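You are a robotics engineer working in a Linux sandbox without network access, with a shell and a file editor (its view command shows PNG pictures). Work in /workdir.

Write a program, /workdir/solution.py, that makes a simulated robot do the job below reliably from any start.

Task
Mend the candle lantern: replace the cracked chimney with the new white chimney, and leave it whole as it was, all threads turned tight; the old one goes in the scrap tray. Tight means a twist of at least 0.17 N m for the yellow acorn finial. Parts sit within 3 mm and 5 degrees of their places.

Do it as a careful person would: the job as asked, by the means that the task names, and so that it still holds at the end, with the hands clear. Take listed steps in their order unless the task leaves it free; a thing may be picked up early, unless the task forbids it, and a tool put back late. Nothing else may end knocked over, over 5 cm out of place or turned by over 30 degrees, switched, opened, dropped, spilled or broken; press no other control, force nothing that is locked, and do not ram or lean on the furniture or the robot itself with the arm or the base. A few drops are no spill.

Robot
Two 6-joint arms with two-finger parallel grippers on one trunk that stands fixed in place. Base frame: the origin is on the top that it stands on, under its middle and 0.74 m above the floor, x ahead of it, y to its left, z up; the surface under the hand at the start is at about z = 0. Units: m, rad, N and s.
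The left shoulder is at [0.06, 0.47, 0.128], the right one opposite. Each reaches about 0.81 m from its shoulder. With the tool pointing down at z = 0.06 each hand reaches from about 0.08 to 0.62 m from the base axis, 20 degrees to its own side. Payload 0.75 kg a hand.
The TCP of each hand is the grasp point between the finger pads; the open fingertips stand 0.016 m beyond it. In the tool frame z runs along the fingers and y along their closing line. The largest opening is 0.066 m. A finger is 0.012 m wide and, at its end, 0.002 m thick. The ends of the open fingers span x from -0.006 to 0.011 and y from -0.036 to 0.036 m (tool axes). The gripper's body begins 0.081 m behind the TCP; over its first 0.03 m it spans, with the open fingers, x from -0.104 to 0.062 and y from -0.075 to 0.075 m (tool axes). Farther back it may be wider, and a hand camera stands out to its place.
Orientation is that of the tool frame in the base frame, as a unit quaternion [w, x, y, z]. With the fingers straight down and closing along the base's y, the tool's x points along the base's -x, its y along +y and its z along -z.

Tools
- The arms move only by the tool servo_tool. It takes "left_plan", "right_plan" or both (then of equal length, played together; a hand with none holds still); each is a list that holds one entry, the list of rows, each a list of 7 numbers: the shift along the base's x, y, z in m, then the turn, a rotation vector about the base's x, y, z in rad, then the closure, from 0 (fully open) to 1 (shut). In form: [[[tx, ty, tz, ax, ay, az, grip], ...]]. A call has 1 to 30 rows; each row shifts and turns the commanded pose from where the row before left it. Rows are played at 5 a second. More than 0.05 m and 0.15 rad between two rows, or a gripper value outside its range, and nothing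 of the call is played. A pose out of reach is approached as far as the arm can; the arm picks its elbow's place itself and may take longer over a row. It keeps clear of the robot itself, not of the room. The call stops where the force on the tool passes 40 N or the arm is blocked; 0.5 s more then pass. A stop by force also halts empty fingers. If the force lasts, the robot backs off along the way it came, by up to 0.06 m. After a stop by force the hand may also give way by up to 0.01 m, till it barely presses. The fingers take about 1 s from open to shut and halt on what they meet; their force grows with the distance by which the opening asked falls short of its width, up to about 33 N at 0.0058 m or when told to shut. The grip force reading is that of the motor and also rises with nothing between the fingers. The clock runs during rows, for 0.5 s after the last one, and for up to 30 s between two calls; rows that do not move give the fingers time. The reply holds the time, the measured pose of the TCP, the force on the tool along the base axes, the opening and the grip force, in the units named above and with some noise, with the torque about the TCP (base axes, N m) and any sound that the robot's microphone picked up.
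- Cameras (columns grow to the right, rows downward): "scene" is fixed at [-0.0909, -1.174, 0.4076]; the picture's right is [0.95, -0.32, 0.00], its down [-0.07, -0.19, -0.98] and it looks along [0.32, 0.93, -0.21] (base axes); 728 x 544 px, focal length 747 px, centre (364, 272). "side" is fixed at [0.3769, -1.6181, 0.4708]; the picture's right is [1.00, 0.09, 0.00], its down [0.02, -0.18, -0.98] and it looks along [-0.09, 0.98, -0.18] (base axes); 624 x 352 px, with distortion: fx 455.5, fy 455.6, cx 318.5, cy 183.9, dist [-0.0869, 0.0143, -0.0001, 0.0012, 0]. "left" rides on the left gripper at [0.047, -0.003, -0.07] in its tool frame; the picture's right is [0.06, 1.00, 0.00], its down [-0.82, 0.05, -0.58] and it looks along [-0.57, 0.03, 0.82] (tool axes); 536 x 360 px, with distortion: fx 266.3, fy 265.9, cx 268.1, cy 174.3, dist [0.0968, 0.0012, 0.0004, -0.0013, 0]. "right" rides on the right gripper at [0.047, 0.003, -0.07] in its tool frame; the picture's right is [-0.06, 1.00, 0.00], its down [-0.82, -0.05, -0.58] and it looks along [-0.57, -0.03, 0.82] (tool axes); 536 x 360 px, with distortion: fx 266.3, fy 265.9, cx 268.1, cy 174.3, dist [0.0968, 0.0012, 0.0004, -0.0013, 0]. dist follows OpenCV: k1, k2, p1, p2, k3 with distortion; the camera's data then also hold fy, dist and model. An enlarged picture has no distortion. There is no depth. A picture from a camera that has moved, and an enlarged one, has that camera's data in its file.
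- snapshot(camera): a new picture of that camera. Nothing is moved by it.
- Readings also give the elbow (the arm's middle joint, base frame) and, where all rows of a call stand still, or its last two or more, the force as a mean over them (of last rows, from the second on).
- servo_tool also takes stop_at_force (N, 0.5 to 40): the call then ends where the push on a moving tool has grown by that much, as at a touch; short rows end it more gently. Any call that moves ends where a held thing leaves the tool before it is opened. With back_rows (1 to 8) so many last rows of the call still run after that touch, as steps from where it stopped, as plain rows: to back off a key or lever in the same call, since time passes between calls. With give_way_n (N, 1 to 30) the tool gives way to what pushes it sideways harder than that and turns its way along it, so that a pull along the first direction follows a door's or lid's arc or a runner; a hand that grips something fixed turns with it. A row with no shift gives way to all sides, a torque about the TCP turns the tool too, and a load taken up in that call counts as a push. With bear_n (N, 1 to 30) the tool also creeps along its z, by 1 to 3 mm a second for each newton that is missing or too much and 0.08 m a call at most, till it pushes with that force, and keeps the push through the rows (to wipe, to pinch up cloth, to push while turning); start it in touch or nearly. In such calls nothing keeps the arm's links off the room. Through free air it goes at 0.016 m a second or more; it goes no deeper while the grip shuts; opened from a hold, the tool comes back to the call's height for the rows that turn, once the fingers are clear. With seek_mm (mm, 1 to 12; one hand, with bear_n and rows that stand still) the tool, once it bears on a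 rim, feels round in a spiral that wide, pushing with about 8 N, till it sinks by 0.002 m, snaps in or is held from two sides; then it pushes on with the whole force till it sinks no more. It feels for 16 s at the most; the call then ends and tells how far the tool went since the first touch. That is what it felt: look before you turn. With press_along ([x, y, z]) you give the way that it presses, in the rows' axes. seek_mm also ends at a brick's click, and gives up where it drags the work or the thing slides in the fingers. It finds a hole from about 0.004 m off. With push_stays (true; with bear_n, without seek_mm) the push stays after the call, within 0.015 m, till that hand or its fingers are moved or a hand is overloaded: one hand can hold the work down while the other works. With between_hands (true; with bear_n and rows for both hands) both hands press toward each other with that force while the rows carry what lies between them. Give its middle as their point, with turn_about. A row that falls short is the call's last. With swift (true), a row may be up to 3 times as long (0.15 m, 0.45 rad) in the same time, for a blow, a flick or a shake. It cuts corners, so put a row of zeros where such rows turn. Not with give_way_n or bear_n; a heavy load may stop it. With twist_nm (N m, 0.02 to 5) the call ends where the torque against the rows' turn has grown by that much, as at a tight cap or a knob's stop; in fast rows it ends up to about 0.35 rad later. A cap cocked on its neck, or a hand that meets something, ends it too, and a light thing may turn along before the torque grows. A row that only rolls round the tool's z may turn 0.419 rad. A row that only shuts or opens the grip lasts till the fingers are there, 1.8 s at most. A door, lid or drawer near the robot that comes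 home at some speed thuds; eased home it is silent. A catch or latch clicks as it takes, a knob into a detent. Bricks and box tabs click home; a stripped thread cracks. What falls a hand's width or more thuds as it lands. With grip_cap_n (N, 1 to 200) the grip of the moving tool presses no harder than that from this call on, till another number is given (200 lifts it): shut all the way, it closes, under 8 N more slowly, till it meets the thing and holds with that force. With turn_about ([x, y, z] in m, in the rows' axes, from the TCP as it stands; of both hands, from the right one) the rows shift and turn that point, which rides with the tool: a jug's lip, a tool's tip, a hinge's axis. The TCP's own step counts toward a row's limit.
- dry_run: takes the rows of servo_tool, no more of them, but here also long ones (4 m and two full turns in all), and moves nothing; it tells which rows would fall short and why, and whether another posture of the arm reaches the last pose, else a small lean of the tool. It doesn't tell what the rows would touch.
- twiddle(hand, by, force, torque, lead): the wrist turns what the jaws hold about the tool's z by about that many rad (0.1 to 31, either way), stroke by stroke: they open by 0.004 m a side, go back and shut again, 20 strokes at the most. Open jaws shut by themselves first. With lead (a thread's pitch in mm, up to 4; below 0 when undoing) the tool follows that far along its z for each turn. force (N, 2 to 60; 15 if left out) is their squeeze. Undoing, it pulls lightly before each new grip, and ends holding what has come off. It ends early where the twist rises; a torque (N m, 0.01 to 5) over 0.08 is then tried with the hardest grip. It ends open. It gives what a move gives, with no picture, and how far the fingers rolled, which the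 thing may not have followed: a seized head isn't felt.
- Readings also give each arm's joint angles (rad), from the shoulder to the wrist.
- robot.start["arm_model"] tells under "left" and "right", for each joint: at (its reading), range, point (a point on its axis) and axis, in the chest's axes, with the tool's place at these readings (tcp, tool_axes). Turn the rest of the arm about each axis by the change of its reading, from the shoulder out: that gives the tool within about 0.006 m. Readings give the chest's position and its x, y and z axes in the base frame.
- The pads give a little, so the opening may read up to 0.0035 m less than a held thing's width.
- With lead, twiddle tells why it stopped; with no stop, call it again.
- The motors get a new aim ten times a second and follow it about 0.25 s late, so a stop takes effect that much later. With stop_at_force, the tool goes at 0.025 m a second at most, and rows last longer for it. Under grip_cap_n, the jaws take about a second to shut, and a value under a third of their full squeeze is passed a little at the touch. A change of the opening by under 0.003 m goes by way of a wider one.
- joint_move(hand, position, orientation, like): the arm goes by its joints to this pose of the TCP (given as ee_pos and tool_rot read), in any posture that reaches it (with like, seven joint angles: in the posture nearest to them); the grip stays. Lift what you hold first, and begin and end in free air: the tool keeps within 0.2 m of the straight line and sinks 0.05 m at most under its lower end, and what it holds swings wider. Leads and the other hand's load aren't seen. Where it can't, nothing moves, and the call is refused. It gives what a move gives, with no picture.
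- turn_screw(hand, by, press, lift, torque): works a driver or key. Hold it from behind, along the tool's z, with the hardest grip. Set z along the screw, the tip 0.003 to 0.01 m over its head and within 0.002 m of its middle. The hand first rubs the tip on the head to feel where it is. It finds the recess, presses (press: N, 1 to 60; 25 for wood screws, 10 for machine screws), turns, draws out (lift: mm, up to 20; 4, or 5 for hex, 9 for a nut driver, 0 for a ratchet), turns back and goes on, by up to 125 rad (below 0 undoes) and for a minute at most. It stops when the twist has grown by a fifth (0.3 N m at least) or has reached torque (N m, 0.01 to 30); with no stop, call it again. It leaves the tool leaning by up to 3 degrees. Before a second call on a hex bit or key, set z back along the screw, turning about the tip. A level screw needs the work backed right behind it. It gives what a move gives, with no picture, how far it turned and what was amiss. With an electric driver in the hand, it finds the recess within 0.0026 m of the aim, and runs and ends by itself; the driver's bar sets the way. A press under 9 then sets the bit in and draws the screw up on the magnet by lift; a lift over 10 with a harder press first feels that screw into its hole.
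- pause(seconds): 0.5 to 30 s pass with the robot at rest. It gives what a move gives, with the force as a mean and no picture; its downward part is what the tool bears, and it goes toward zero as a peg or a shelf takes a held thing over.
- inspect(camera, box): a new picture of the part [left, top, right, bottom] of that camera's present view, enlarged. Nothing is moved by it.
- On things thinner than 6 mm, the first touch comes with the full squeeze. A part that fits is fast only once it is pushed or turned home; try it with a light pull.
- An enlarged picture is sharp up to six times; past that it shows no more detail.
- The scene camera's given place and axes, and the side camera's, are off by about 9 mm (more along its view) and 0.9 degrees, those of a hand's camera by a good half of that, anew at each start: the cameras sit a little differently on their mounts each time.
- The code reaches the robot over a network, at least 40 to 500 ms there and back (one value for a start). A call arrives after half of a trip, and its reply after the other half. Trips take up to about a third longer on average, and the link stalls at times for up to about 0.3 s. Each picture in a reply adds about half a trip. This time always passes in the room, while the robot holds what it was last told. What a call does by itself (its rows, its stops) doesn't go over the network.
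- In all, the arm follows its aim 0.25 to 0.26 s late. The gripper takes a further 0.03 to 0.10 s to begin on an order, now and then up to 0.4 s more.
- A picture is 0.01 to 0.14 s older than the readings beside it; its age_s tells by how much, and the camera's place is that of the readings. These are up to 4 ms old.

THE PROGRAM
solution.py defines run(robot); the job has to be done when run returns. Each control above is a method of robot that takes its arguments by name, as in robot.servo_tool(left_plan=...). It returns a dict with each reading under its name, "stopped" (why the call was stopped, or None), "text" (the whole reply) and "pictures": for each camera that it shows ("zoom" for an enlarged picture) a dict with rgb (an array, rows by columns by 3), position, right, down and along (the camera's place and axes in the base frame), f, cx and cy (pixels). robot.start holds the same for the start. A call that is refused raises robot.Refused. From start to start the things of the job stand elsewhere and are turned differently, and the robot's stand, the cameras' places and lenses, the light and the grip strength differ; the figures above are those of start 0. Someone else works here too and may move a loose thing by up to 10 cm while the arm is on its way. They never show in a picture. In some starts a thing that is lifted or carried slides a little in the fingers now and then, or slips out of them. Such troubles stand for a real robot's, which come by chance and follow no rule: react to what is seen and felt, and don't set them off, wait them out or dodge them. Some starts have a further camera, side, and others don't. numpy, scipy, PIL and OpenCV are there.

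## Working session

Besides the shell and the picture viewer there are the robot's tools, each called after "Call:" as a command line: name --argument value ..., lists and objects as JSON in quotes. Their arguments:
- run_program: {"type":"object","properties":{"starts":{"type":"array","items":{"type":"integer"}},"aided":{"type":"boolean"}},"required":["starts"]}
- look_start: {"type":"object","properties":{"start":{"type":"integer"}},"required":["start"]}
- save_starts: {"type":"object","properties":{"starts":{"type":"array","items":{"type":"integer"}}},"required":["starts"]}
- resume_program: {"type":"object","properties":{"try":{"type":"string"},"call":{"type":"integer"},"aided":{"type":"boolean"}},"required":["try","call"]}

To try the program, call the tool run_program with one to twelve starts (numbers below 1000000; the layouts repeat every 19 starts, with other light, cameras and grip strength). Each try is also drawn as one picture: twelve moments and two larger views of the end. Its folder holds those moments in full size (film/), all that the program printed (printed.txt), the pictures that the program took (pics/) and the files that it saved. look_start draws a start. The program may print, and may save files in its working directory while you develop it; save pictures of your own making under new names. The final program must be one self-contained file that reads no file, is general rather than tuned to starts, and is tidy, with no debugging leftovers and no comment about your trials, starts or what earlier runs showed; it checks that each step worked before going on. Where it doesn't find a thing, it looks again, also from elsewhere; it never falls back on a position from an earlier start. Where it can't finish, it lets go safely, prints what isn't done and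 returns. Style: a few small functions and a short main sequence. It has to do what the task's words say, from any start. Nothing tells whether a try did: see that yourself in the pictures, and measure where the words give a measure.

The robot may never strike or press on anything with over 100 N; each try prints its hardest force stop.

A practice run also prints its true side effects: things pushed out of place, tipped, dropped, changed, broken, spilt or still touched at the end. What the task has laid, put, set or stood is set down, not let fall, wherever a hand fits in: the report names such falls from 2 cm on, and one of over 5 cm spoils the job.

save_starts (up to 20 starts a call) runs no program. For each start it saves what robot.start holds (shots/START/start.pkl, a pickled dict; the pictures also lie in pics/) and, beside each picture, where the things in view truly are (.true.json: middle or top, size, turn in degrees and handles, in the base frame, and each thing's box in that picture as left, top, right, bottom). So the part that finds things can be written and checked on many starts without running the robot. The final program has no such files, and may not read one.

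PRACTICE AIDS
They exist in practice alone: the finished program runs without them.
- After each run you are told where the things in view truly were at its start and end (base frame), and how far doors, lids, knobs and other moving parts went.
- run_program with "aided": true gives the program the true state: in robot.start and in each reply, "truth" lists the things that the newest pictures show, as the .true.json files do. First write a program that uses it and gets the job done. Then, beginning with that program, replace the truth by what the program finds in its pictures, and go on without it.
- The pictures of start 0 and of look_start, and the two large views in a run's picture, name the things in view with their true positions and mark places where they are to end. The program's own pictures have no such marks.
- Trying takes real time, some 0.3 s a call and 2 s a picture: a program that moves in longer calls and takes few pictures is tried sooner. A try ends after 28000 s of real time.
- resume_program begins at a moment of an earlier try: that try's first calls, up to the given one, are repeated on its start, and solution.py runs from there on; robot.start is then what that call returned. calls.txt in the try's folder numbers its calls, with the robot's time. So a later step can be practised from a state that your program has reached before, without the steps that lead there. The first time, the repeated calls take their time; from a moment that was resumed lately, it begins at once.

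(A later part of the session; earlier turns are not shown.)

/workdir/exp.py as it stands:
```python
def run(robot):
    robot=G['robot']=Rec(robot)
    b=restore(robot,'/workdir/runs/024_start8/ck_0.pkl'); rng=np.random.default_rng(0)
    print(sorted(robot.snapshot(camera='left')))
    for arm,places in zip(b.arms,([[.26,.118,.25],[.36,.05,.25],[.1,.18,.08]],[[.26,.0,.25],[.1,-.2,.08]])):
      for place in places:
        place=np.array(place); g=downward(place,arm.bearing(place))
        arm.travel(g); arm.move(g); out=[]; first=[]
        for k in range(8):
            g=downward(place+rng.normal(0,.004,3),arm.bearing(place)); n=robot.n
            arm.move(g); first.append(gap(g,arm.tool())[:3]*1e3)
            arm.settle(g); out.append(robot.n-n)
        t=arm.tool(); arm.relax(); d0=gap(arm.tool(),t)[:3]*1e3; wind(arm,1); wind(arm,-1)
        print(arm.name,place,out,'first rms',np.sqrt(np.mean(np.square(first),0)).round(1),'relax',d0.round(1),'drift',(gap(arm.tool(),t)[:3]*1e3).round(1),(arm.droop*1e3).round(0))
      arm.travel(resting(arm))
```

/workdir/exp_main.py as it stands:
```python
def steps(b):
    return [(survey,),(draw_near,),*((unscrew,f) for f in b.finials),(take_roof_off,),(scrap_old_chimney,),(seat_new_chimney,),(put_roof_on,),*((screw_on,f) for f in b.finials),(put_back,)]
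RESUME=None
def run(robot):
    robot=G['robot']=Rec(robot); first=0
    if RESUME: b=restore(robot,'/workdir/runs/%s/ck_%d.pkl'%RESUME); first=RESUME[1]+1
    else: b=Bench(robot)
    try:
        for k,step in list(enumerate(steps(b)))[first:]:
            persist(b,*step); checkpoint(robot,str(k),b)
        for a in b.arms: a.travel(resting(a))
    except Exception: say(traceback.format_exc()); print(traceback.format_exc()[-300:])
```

```bash
cd /workdir && ls && wc -l core.py job.py dev.py exp.py exp_main.py && cat core.py
```

```text
base.py
cal.pkl
core.py
core_v1.py
core_v2.py
core_v3.py
dev.py
exp.py
exp_main.py
job.py
job_v2.py
job_v3.py
kin.py
lg.sh
mk.sh
mont.py
off.py
pics
plot.py
prof.py
r.py
runs
shots
solution.py
start0
t1.py
t10.py
t11.py
t12.py
t13.py
t14.py
t15.py
t16.py
t17.py
t18.py
t19.py
t2.py
t20.py
t21.py
t22.py
t23.py
t24.py
t25.py
t26.py
t27.py
t28.py
t29.py
t3.py
t30.py
t31.py
t32.py
t33.py
t4.py
t5.py
t6.py
t7.py
t8.py
t9.py
tl.py
v
vis.py
  602 core.py
  597 job.py
   99 dev.py
   15 exp.py
   12 exp_main.py
 1325 total
import copy
import warnings
from dataclasses import dataclass

import cv2
import numpy as np
from numpy.linalg import inv, norm
from scipy import ndimage
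from scipy.optimize import least_squares
from scipy.spatial import ConvexHull
from scipy.spatial.transform import Rotation


class Trouble(Exception):
    """A step did not work."""


# ---------------------------------------------------------------- geometry

def frame(shift=(0, 0, 0), turn=(0, 0, 0)):
    pose = np.eye(4)
    pose[:3, :3] = Rotation.from_rotvec(turn).as_matrix()
    pose[:3, 3] = shift
    return pose


def from_axes(place, axes):
    return frame(place, Rotation.from_matrix(np.transpose(axes)).as_rotvec())


def apply(pose, points):
    return np.asarray(points) @ pose[:3, :3].T + pose[:3, 3]


def turn_of(pose):
    return Rotation.from_matrix(pose[:3, :3]).as_rotvec()


def twist(pose):
    return np.r_[pose[:3, 3], turn_of(pose)]


def gap(goal, pose):
    """Shift and turn, in the base's axes, from one pose to another."""
    return np.r_[goal[:3, 3] - pose[:3, 3], turn_of(goal @ inv(pose))]


def raised(pose, by):
    return frame([0, 0, by]) @ pose


def heading(vector):
    return np.arctan2(vector[1], vector[0])


def unit(angle):
    return np.array([np.cos(angle), np.sin(angle), 0.0])


def wrap(angle):
    return (angle + np.pi) % (2 * np.pi) - np.pi


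def upright(place, yaw=0.0):
    return frame(place, [0, 0, yaw])


def downward(place, yaw, lean=0.0):
    """Tool pose with the fingers down, the camera facing along yaw and the tips leaning that way."""
    return upright(place, yaw) @ frame(turn=[0, np.pi - lean, 0])


# ---------------------------------------------------------------- shapes

class Solid:
    """A convex piece of a thing; colour names the picture channel in which it stands out."""

    def __init__(self, points, colour=None, weight=1.0):
        hull = ConvexHull(points)
        self.points = points[hull.vertices]
        self.planes = np.unique(hull.equations.round(6), axis=0)
        self.colour, self.weight = colour, weight

    def hides(self, eye, points):
        height = self.planes[:, :3] @ eye + self.planes[:, 3] + 2e-4
        slope = (points - eye) @ self.planes[:, :3].T
        cut = -height / np.where(abs(slope) < 1e-12, 1e-12, slope)
        enter = np.where(slope < 0, cut, 0).max(1)
        leave = np.where(slope >= 0, cut, 1).min(1)
        return np.maximum(enter, 0) < np.minimum(leave, 1)


def lathe(profile, colour=None, at=(0, 0, 0), sides=48, weight=1.0):
    """A turned piece from its (radius, height) pairs in mm."""
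    angles = np.arange(sides) * 2 * np.pi / sides
    rings = [np.c_[r * np.cos(angles), r * np.sin(angles), np.full(sides, z)] for r, z in profile]
    return Solid(np.vstack(rings) / 1000 + at, colour, weight)


def shifted(model, by):
    return [Solid(solid.points + by, solid.colour, solid.weight) for solid in model]


def post_shape(at):
    return [lathe([(6, 44), (8.5, 68), (5.5, 138)], 'dark', at, 16), lathe([(9, 138), (9, 150)], 'dark', at, 24),
            lathe([(4, 150), (4, 168), (3, 169)], 'light', at, 24)]


def ring_shape():
    round_ring, round_wire = np.meshgrid(np.arange(20) * np.pi / 10, np.arange(12) * np.pi / 6)
    radius = 17 + 3 * np.cos(round_wire)
    points = [radius * np.cos(round_ring), 3 * np.sin(round_wire), 58 + radius * np.sin(round_ring)]
    return Solid(np.reshape(points, (3, -1)).T / 1000, 'copper', 0.5)


def rim_shape():
    angles = np.arange(16) // 4 * np.pi / 2 + np.arange(16) % 4 * np.pi / 6
    corners = np.repeat([[51, 71], [-51, 71], [-51, -71], [51, -71]], 4, 0) + 6 * np.c_[np.cos(angles), np.sin(angles)]
    return Solid(np.array([[*corner, z] for corner in corners for z in (29.9, 30)]) / 1000, 'dark')


def finger_shapes(width, margin=0.0):
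    """Both fingers in the tool frame; with a margin they are padded and include the knuckles."""
    corners = np.array([[9.3, 0, 14.6], [9.3, 2, 14.6], [-0.6, 0, 14.6], [-0.6, 2, 14.6],
                        [22.8, 6.27, -52], [22.8, 30.9, -52], [-24.6, 6.27, -52], [-24.6, 30.9, -52]])
    pieces = [corners / 1000]
    if margin:
        steps = np.vstack([np.eye(3), -np.eye(3)]) * margin
        pieces = [(pieces[0][:, None] + steps).reshape(-1, 3),
                  np.array([[x, y, z] for x, z in ((19, -36), (30, -49), (36, -62), (0, -62))
                            for y in (4, 40)]) / 1000]
    return [Solid((piece + [0, width / 2, 0]) * [1, side, 1], 'dark')
            for piece in pieces for side in (1, -1)]


def around(radius, degrees, height):
    return radius * unit(np.radians(degrees)) + [0, 0, height]


POSTS = [around(0.062, angle, 0) for angle in (90, 210, 330)]
ROOF_SEAT, ROOF_TOP, CHIMNEY_SEAT = (np.array([0, 0, height]) for height in (0.150, 0.160, 0.024))
FINIAL = [lathe([(11.5, 1.2), (12.35, 2), (12.35, 17.5), (8.9, 25.5), (2, 30.8)], 'yellow', sides=24)]
ROOF = [lathe([(78, 0), (78, 10)], 'dark', sides=96), lathe([(27, 10), (25, 18), (7, 38)], 'copper'), ring_shape()]
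HOLES = [lathe([(5, 10.3), (5, 10.4)], 'dark', post, 24) for post in POSTS]
STAND = [lathe([(82, 0), (82, 14), (74, 24)], 'dark', sides=96), lathe([(33.5, 24), (33.5, 33)], 'copper'),
         lathe([(11, 38), (11, 76)], 'yellow'), *(solid for post in POSTS for solid in post_shape(post))]
SLEEVE = [lathe([(30, 0), (30, 124)])]
CHIMNEY = [lathe([(28, 0), (28, 124)], 'light'), lathe([(24.6, 124.3), (24.6, 124.4)], 'dark')]
TRAY = [rim_shape()]

WHOLE_PROBES = ([('yellow', around(62, a, 176), around(55, a + 60, 160)) for a in (90, 210, 330)] * 2
                + [('copper', around(0, 0, 172), around(55, a, 160)) for a in (30, 150, 270)])
CHIMNEY_PROBES = ([('light', around(24, a, z), around(36, a, z)) for a in (90, 270) for z in (30, 60, 90)]
                  + [('light', around(28, a, 112), around(8, a, 124)) for a in (135, 180, 225)]
                  + [('light', around(28, 180, 12), around(38, 180, 0))])
FINIAL_PROBES = [('yellow', around(6, a, 15), around(26, a, 15)) for a in range(0, 360, 60)]
ROOF_PROBES = ([('copper', around(10, a, 22), around(50, a, 10)) for a in (90, 180, 270)]
               + [('dark', around(68, a, 10), around(92, a, 5)) for a in range(0, 360, 60)])
STAND_PROBES = [('dark', around(66, a, 24), around(96, a, 0)) for a in range(60, 301, 30)]


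# ---------------------------------------------------------------- pictures

MIX = {'dark': [-1 / 3] * 3, 'light': [1 / 3] * 3, 'yellow': [0.5, 0.5, -1], 'copper': [1, -0.5, -0.5]}
CONTRAST = {'dark': 0.4, 'light': 0.3, 'yellow': 0.8, 'copper': 0.35}


class Picture:
    def __init__(self, data):
        self.rgb = data['rgb'].astype(np.float32)
        self.focal = np.array([data['f'], data.get('fy', data['f'])])
        self.centre = np.array([data['cx'], data['cy']]) - 0.5
        self.dist = np.array(data.get('dist', np.zeros(5)), float)
        self.pose = from_axes(data['position'], [data['right'], data['down'], data['along']])
        self.blockers = []

    def channel(self, colour, rgb=None):
        return (self.rgb if rgb is None else rgb) @ np.float32(MIX[colour])

    def project(self, points):
        """Pixels of points given in the base frame."""
        local = (points - self.pose[:3, 3]) @ self.pose[:3, :3]
        depth = np.maximum(local[..., 2], 1e-3)
        x, y = local[..., 0] / depth, local[..., 1] / depth
        k1, k2, p1, p2, k3 = self.dist
        r2 = np.minimum(x * x + y * y, 2.5)
        k = 1 + r2 * (k1 + r2 * (k2 + r2 * k3))
        bent = [x * k + 2 * p1 * x * y + p2 * (r2 + 2 * x * x), y * k + p1 * (r2 + 2 * y * y) + 2 * p2 * x * y]
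        return np.stack(bent, -1) * self.focal + self.centre

    def inside(self, pixels, margin=3):
        return ((pixels >= margin) & (pixels < np.array(self.rgb.shape[1::-1]) - margin)).all(-1)

    def logs(self, blockers=()):
        """Logarithms of the colours; not a number where the hand, its load or a blocker is seen."""
        mask = np.zeros(self.rgb.shape[:2], np.uint8)
        for solid, pose in [*self.blockers, *blockers]:
            pixels = outline(self, solid, pose)[1]
            if len(pixels):
                cv2.fillPoly(mask, [pixels.clip(-3000, 3000).round().astype(np.int32)], 1)
        return np.where(mask[..., None], np.nan, np.log(cv2.GaussianBlur(self.rgb, (0, 0), 1) + 10))

    def sample(self, pixels):
        return cv2.remap(self.rgb, pixels.astype(np.float32), None, cv2.INTER_LINEAR,
                         borderMode=cv2.BORDER_REPLICATE)


def outline(picture, solid, pose):
    """Evenly spaced points of a solid's outline: its own coordinates, pixels and outward normals."""
    local = apply(inv(picture.pose) @ pose, solid.points)
    if local[:, 2].min() < 0.003:
        return np.zeros((0, 3)), np.zeros((0, 2)), np.zeros((0, 2))
    flat = local[:, :2] / local[:, 2:] * picture.focal
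    hull = cv2.convexHull(flat.astype(np.float32), returnPoints=False)[:, 0]
    hull = np.r_[hull, hull[0]]
    run = np.r_[0, np.cumsum(norm(np.diff(flat[hull], axis=0), axis=1))]
    count = int(np.clip(run[-1] / 4, 12, 400))
    stops = (np.arange(count) + 0.5) * run[-1] / count
    side = np.searchsorted(run, stops) - 1
    share = ((stops - run[side]) / (run[side + 1] - run[side]))[:, None]
    first, last = hull[side], hull[side + 1]
    share = share / local[last, 2:] / (share / local[last, 2:] + (1 - share) / local[first, 2:])
    along = solid.points[last] - solid.points[first]
    points = solid.points[first] + share * along
    pixels = picture.project(apply(pose, points))
    tangent = picture.project(apply(pose, points + 1e-3 * along)) - pixels
    return points, pixels, tangent[:, ::-1] * [1, -1] / (norm(tangent, axis=1)[:, None] + 1e-15)


def visible_outline(picture, model, pose, blockers=()):
    """The outlines of a model's coloured solids, as far as nothing known hides them."""
    others = [(solid, pose) for solid in model] + list(blockers) + picture.blockers
    for solid in model:
        if solid.colour:
            points, pixels, normals = outline(picture, solid, pose)
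            seen = picture.inside(pixels)
            for other, its_pose in others:
                if (other is not solid or its_pose is not pose) and seen.any():
                    back = inv(its_pose)
                    seen[seen] = ~other.hides(apply(back, picture.pose[:3, 3]), apply(back @ pose, points[seen]))
            if seen.any():
                yield solid, points[seen], pixels[seen], normals[seen]


def nearest_edges(picture, colour, pixels, normals, reach):
    """For each outline point, how far along its normal the best edge lies, and how strong it is."""
    steps = np.arange(-reach - 2, reach + 2.01, 0.5)
    lines = pixels[:, None] + normals[:, None] * steps[:, None]
    aside = normals[:, None, ::-1] * [1, -1]
    values = picture.channel(colour, sum(picture.sample(lines + aside * k) for k in (-1, 0, 1)) / 3)
    fall, steps = values[:, :-4] - values[:, 4:], steps[2:-2]
    before, peak, after = fall[:, :-2], fall[:, 1:-1], fall[:, 2:]
    merit = peak * (peak >= before) * (peak > after) * np.exp(-0.5 * (steps[1:-1] / reach) ** 2)
    best = np.arange(len(pixels)), merit.argmax(1)
    bend = np.minimum(before[best] - 2 * peak[best] + after[best], -1e-6)
    found = merit[best] > 3
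    offset = steps[1:-1][best[1]] + 0.25 * (before[best] - after[best]) / bend
    return np.where(found, offset, 0), np.where(found, peak[best], 0)


def fit(picture, model, prior, spread, reach=12, blockers=(), start=None):
    """Pull a model onto the picture's edges. Gives its pose and the share of its outline that matches."""
    pose = prior if start is None else start
    stiffness = np.diag(1 / np.square(spread))
    nudges = [frame(step[:3], step[3:]) for step in np.eye(6) * 1e-6]
    for reach in [r for r in (40, 28, 18, 12, 8, 5, 3, 2, 2) if r <= reach]:
        matches = []
        for solid, points, pixels, normals in visible_outline(picture, model, pose, blockers):
            offset, strength = nearest_edges(picture, solid.colour, pixels, normals, reach)
            matches.append((points, pixels, normals, offset, np.minimum(strength / 15, 1) * solid.weight))
        if sum(len(match[0]) for match in matches) < 10:
            return pose, 0.0
        points, pixels, normals, offsets, weights = map(np.concatenate, zip(*matches))
        slopes = np.array([((picture.project(apply(pose @ nudge, points)) - pixels) * normals).sum(1)
                           for nudge in nudges]) / 1e-6
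        misses = offsets
        for _ in range(4):
            trust = weights / (1 + (4 * misses / reach) ** 2) ** 2 / (reach / 2) ** 2
            step = np.linalg.solve((slopes * trust) @ slopes.T + stiffness,
                                   slopes @ (trust * offsets) - stiffness @ twist(inv(prior) @ pose))
            misses = offsets - step @ slopes
        pose = pose @ frame(step[:3], step[3:])
    return pose, np.mean((weights > 0) & (abs(misses) < 1))


def likely_poses(picture, probes, places, turns=None, count=3):
    """The few standing poses, out of these places, at which the probes answer best.

    A probe is a colour, a point of that colour and a point beside it (mm). The probes are tried
    at each of the turns, or else turned to face the camera."""
    places = places[picture.inside(picture.project(places + probes[0][1] / 1000), -40)]
    if not len(places):
        return []
    away = heading((places - picture.pose[:3, 3]).T)
    yaws = away[None] if turns is None else turns[:, None] + 0 * away
    logs = picture.logs()
    scores = np.zeros(yaws.shape)
    for colour, *pair in probes:
        shade = picture.channel(colour, logs)
        values = []
        for x, y, z in np.array(pair) / 1000:
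            turned = (x + 1j * y) * np.exp(1j * yaws)
            pixels = picture.project(places + np.stack([turned.real, turned.imag, z + 0 * yaws], -1))
            values.append(cv2.remap(shade, pixels.astype(np.float32), None, cv2.INTER_NEAREST, borderValue=np.nan))
        scores += np.nan_to_num(np.clip((values[0] - values[1]) / CONTRAST[colour], -1, 1)) / len(probes)
    found = []
    while len(found) < count and scores.max() > 0.35:
        turn, best = np.unravel_index(scores.argmax(), scores.shape)
        found.append(upright(places[best], yaws[turn, best]))
        scores[:, norm(places - places[best], axis=1) < 0.02] = 0
    return found


# ---------------------------------------------------------------- the table from above

CELL = 0.004
CELLS = np.stack(np.meshgrid(np.arange(-0.04, 0.66, CELL), np.arange(-0.58, 0.58, CELL), 0, indexing='ij'), -1)[:, :, 0]


def top_view(pictures, blockers):
    """For each cell, how much lighter and how much more coloured than the bare table it looks."""
    layers = []
    for picture in pictures:
        pixels = picture.project(CELLS + [0, 0, 0.02]).astype(np.float32)
        layer = cv2.remap(picture.logs(blockers), pixels, None, cv2.INTER_NEAREST, borderValue=[np.nan] * 3)
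        layer[norm((CELLS - picture.pose[:3, 3])[..., :2], axis=-1) > 0.5] = np.nan
        layers.append(layer)
    layers = np.array(layers)
    with warnings.catch_warnings():
        warnings.simplefilter('ignore')
        for _ in range(3):
            layers -= np.nanmedian(layers - np.nanmedian(layers, 0), (1, 2), keepdims=True)
        merged = np.nanmedian(layers, 0)
    merged -= np.nanmedian(merged, (0, 1))
    return merged.mean(-1), np.ptp(merged, axis=-1)


def free_room(light, colour):
    """For each cell, how far the bare table is seen to extend round it."""
    plain = ndimage.median_filter((light > -0.4) & (light < 0.42) & (colour < 0.12), 3)
    even = ndimage.morphological_gradient(ndimage.median_filter(np.nan_to_num(light), 3), 3) < 0.25
    return ndimage.distance_transform_edt(np.pad(plain & even, 1))[1:-1, 1:-1] * CELL


def tray_pose(light, colour, wanted):
    """Pose of the best grey rectangle with dark walls among the wanted cells, if there is one."""
    def mean(values, mask):
        total, seen = (cv2.filter2D(np.float32(image), -1, np.float32(mask / mask.sum()), borderType=0)
                       for image in (np.nan_to_num(values), np.isfinite(light)))
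        return total / np.maximum(seen, 0.7)
    shade = np.clip(-light / 0.5, 0, 1) * (colour < 0.25)
    floor = (colour < 0.25) & (light > -0.8) & (light < 0)
    steps, yaws, scores = np.arange(-34, 35) * CELL, np.radians(np.arange(0, 180, 6)), []
    for yaw in yaws:
        local = (steps[:, None] + 1j * steps) * np.exp(-1j * yaw)
        beyond = np.maximum(abs(local.real) - 0.060, abs(local.imag) - 0.080)
        walls = mean(shade, abs(beyond + 0.005) < 0.007) - mean(shade, abs(beyond - 0.020) < 0.008)
        scores.append(walls * mean(floor, beyond < -0.022) * wanted)
    turn, row, column = np.unravel_index(np.argmax(scores), np.shape(scores))
    return upright(CELLS[row, column], yaws[turn]) if np.max(scores) > 0.4 else None


# ---------------------------------------------------------------- arms

JOINTS = [0, 1, 3, 4, 5, 6]
OFFSET_SPREAD = np.array([0.02, 0.005, 0.008, 0.04, 0.04, 0.04])
LAG = np.array([0.002, 0.010, 0.006, 0.002, 0.003, 0.003])     # half of each joint's dead band
WIDEST = 0.066
WRIST, REACH = 0.2, 0.598       # from the grasp point to the wrist, and at most from there to the shoulder
CRUISE = 0.265                  # height at which the empty hand clears everything


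class Arm:
    """One arm, with the joint offsets and camera mount that turn its readings into true poses."""

    def __init__(self, robot, name):
        self.robot, self.name, self.state = robot, name, robot.start
        model = robot.start['arm_model'][name]
        chest = from_axes(robot.start['chest position'], robot.start['chest axes'])
        self.home_angles = np.array(model['at'])[JOINTS]
        self.limits = np.array(model['range'])[JOINTS]
        self.pivots = apply(chest, np.array(model['point'])[JOINTS])
        self.axes = np.array(model['axis'])[JOINTS] @ chest[:3, :3].T
        self.home_tool = chest @ from_axes(model['tcp'], model['tool_axes'])
        self.shoulder = self.pivots[1]
        self.mount = inv(self.home_tool) @ Picture(robot.start['pictures'][name]).pose
        self.offsets, self.droop, self.closure = np.zeros(6), np.zeros(6), 0.0
        self.aim = self.angles()
        self.sense = np.sign(self.axes[5] @ self.home_tool[:3, 2])
        self.load, self.grip = None, np.eye(4)

    def chain(self, angles):
        """Tool pose and Jacobian at these joint angles."""
        pose, pivots, axes = np.eye(4), [], []
        for pivot, axis, angle in zip(self.pivots, self.axes, angles - self.home_angles):
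            pivots.append(apply(pose, pivot))
            axes.append(pose[:3, :3] @ axis)
            pose = pose @ frame(pivot, axis * angle) @ frame(-pivot)
        pose = pose @ self.home_tool
        return pose, np.c_[np.cross(axes, pose[:3, 3] - pivots), axes].T

    def solve(self, goal, angles):
        for _ in range(40):
            pose, jacobian = self.chain(angles)
            error = gap(goal, pose)
            if abs(error).max() < 1e-5:
                break
            step = np.linalg.solve(jacobian.T @ jacobian + 1e-5 * np.eye(6), jacobian.T @ error)
            angles = angles + step / max(1, abs(step).max() / 0.4)
        return angles

    def reading(self, key):
        return np.array(self.state[f'{self.name}_{key}'])

    def angles(self):
        """The joint readings, refined by the finer reading of the tool's place."""
        coarse = self.reading('joint angles')[JOINTS]
        pose, jacobian = self.chain(coarse)
        slopes = jacobian[:3]
        return coarse + slopes.T @ np.linalg.solve(slopes @ slopes.T + 0.002 * np.eye(3),
                                                   self.reading('ee_pos') - pose[:3, 3])

    def tool(self):
        return self.chain(self.angles() + self.offsets)[0]

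    def support(self):
        """The upward force on the hand, as the shoulder's motor feels it."""
        lever = self.chain(self.angles())[1][:, 1]
        return lever @ np.r_[self.reading('contact_force'), self.reading('wrist_torque')] / lever[2]

    def call(self, control, **arguments):
        self.state = getattr(self.robot, control)(**arguments)
        return self.state

    def play(self, path, **options):
        """Lead the commanded joint angles along a path. Gives the reason if it was stopped."""
        for first in range(0, len(path), 30):
            part = path[first:first + 30]
            poses = [self.chain(angles)[0] for angles in [self.aim, *part]]
            rows = [[*map(float, gap(new, old)), self.closure] for old, new in zip(poses, poses[1:])]
            stopped = self.call('servo_tool', **{self.name + '_plan': [rows]}, **options)['stopped']
            self.aim = self.angles() if stopped else part[-1]
            if self.load and self.reading('grip_width') < self.load.width - 0.004:
                lost = self.let_go()
                raise Trouble(f'the {lost.name} slipped from the {self.name} hand')
            if stopped and 'twist_nm' not in options:
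                raise Trouble(f'the {self.name} arm was stopped: {stopped}')
            if stopped:
                return stopped

    def jump(self, goal):
        """Go through free air by the joints; the commanded pose is known exactly from then on."""
        self.aim = self.posture(goal)
        self.call('joint_move', hand=self.name, position=goal[:3, 3].tolist(),
                  orientation=np.roll(Rotation.from_rotvec(turn_of(goal)).as_quat(), 1).tolist(),
                  like=np.insert(self.aim, 2, 0).tolist())

    def posture(self, goal):
        """True joint angles for a tool pose, with the elbow up and the wrist unwound."""
        away = self.bearing(goal[:3, 3])
        seed = [self.sense * away, 0.2, 1.0, 0, 1.7, self.sense * wrap(away - heading(-goal[:, 0]))]
        angles = self.solve(goal, np.array(seed))
        angles[5] = wrap(angles[5])
        return angles

    def distance(self, place):
        return norm((place - self.shoulder)[..., :2], axis=-1)

    def bearing(self, place):
        return heading(place - self.shoulder)

    def reaches(self, goal):
        return (norm(apply(goal, [0, 0, -WRIST]) - self.shoulder) <= REACH
                and self.posture(goal)[4] < self.limits[4, 1] - 0.15)

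    def eased(self, pose):
        """Tool pose that brings the load, or the empty hand, there: leaning outward as far as reach needs."""
        place = pose[:3, 3]
        for lean in np.radians(np.arange(50)):
            goal = frame(place, lean * unit(self.bearing(place) - np.pi / 2)) @ frame(-place) @ pose @ inv(self.grip)
            if self.reaches(goal):
                return goal
        raise Trouble(f'a place is out of the {self.name} arm\'s reach')

    def held(self):
        return self.tool() @ self.grip

    def turned(self, place, facing):
        """Upright pose of the load at a place, with the hand facing that way."""
        return upright(place, facing - heading(-inv(self.grip)[:, 0]))

    def move(self, goal, pace=0.03, free=True):
        """One straight move towards a true pose, with each joint's dead band taken up first.

        What a move through free air falls short by is learnt as the joints' droop."""
        target = self.posture(goal) - self.offsets
        wanted = target - self.angles()
        taut = self.angles() + self.droop + np.clip(wanted / 0.002, -1, 1) * LAG
        start, end = self.chain(taut)[0][:3, 3], self.chain(taut + wanted)[0][:3, 3]
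        count = int(max(norm(end - start) / pace, abs(wanted).sum() / 0.13)) + 1
        path = list(np.linspace(taut, taut + wanted, count + 1))
        if norm(end - start) > 0.06:
            path = [self.solve(frame(place, turn_of(self.chain(angles)[0])), angles)
                    for place, angles in zip(np.linspace(start, end, count + 1), path)]
        self.play(path + path[-1:] * (2 if count == 1 else 4))
        if free:
            self.droop += (target - self.angles()) * (1 if abs(wanted).max() > 0.1 else 0.6)

    def relax(self):
        """Stop pushing on whatever the hand touches."""
        self.play([self.angles() + self.droop] * 2)

    def roll(self, by, rise=0.0, pace=0.4, **options):
        """Turn the last joint alone, while the hand rises evenly."""
        end = self.solve(raised(self.chain(self.aim)[0], rise), self.aim) + [0, 0, 0, 0, 0, self.sense * by]
        return self.play(list(np.linspace(self.aim, end, int(abs(by) / pace) + 2)[1:]), **options)

    def settle(self, goal, within=0.0007, tries=6):
        for _ in range(tries):
            error = gap(goal, self.tool())
            if norm(error[:2]) < within and abs(error[2]) < 2 * within and norm(error[3:]) < 0.012:
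                return True
            self.move(goal)
        return False

    def rise(self, height):
        """Go straight up till the load, or the empty hand, is at that height."""
        start = self.held()
        climb = height - start[2, 3]
        for by in np.linspace(0, climb, int(climb / 0.07) + 2)[1:] if climb > 0.008 else []:
            self.move(self.eased(raised(start, by)))

    def travel(self, pose):
        """Go up and across till the load, or the empty hand, is high above that pose."""
        height = max(self.load.cruise if self.load else CRUISE, pose[2, 3])
        goal = self.eased(raised(pose, height - pose[2, 3]))
        error = gap(goal, self.tool())
        if norm(error[:3]) > 0.01 or norm(error[3:]) > 0.05:
            self.rise(height)
            self.move(goal)

    def let_go(self):
        thing = self.load
        thing.pose, self.load, self.grip = self.held(), None, np.eye(4)
        self.relax()
        self.set_opening(thing.opening)
        return thing

    def open_wide(self):
        if self.closure:
            self.set_opening(WIDEST)

    def set_opening(self, width):
        self.closure = float(np.clip(1 - width / WIDEST, 0, 1))
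        self.play([self.aim])
        return float(self.reading('grip_width'))

    def look(self, box=None):
        reply = self.robot.inspect(camera=self.name, box=box) if box else self.robot.snapshot(camera=self.name)
        picture = Picture(next(iter(reply['pictures'].values())))
        picture.angles, picture.opening = self.angles(), self.reading('grip_width')
        self.place_camera(picture)
        if self.load:
            picture.blockers += [(solid, self.held()) for solid in self.load.model]
        return picture

    def place_camera(self, picture):
        tool = self.chain(picture.angles + self.offsets)[0]
        picture.pose = tool @ self.mount
        picture.blockers = [(solid, tool) for solid in finger_shapes(picture.opening, 0.0015)]

    def find_mount(self, pictures):
        """Where the camera sits on the hand, from the outline of the open fingers."""
        merged = copy.copy(pictures[0])
        brightest = np.max([picture.rgb for picture in pictures], 0)
        merged.rgb = np.maximum(brightest, 0.5 * np.percentile(brightest, 75)).astype(np.float32)
        merged.pose, merged.blockers = np.eye(4), []
        fingers, prior = finger_shapes(self.reading('grip_width')), inv(self.mount)
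        fits = [fit(merged, fingers, prior, [0.01] * 6, 28, start=frame([0, 0, shift]) @ prior)
                for shift in (0, -0.008, 0.008, -0.016, 0.016)]
        pose, quality = max(fits, key=lambda found: found[1])
        self.mount = inv(pose)
        return quality


def find_offsets(arms, sightings, lantern):
    """Both arms' joint offsets from sightings (arm, joint angles, pose in the camera) of the lantern.

    Gives the lantern's pose and the worst miss, in units of a sighting's usual error."""
    def misses(values):
        offsets = dict(zip(arms, values[3:].reshape(-1, 6)))
        roof = upright([*values[:2], 0], values[2]) @ frame(ROOF_TOP)
        rows = [offset / OFFSET_SPREAD for offset in offsets.values()]
        for arm, angles, seen in sightings:
            pose = arm.chain(angles + offsets[arm])[0] @ arm.mount @ seen
            rows.append(gap(pose @ frame(ROOF_TOP), roof) / ([0.0006] * 3 + [0.005] * 3))
        return np.concatenate(rows)
    first = np.r_[lantern[:2, 3], heading(lantern[:, 0]), np.zeros(6 * len(arms))]
    result = least_squares(misses, first, x_scale=0.01, loss='soft_l1')
    for arm, offset in zip(arms, result.x[3:].reshape(-1, 6)):
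        arm.offsets = offset
    return upright([*result.x[:2], 0], result.x[2]), abs(result.fun).max()
```

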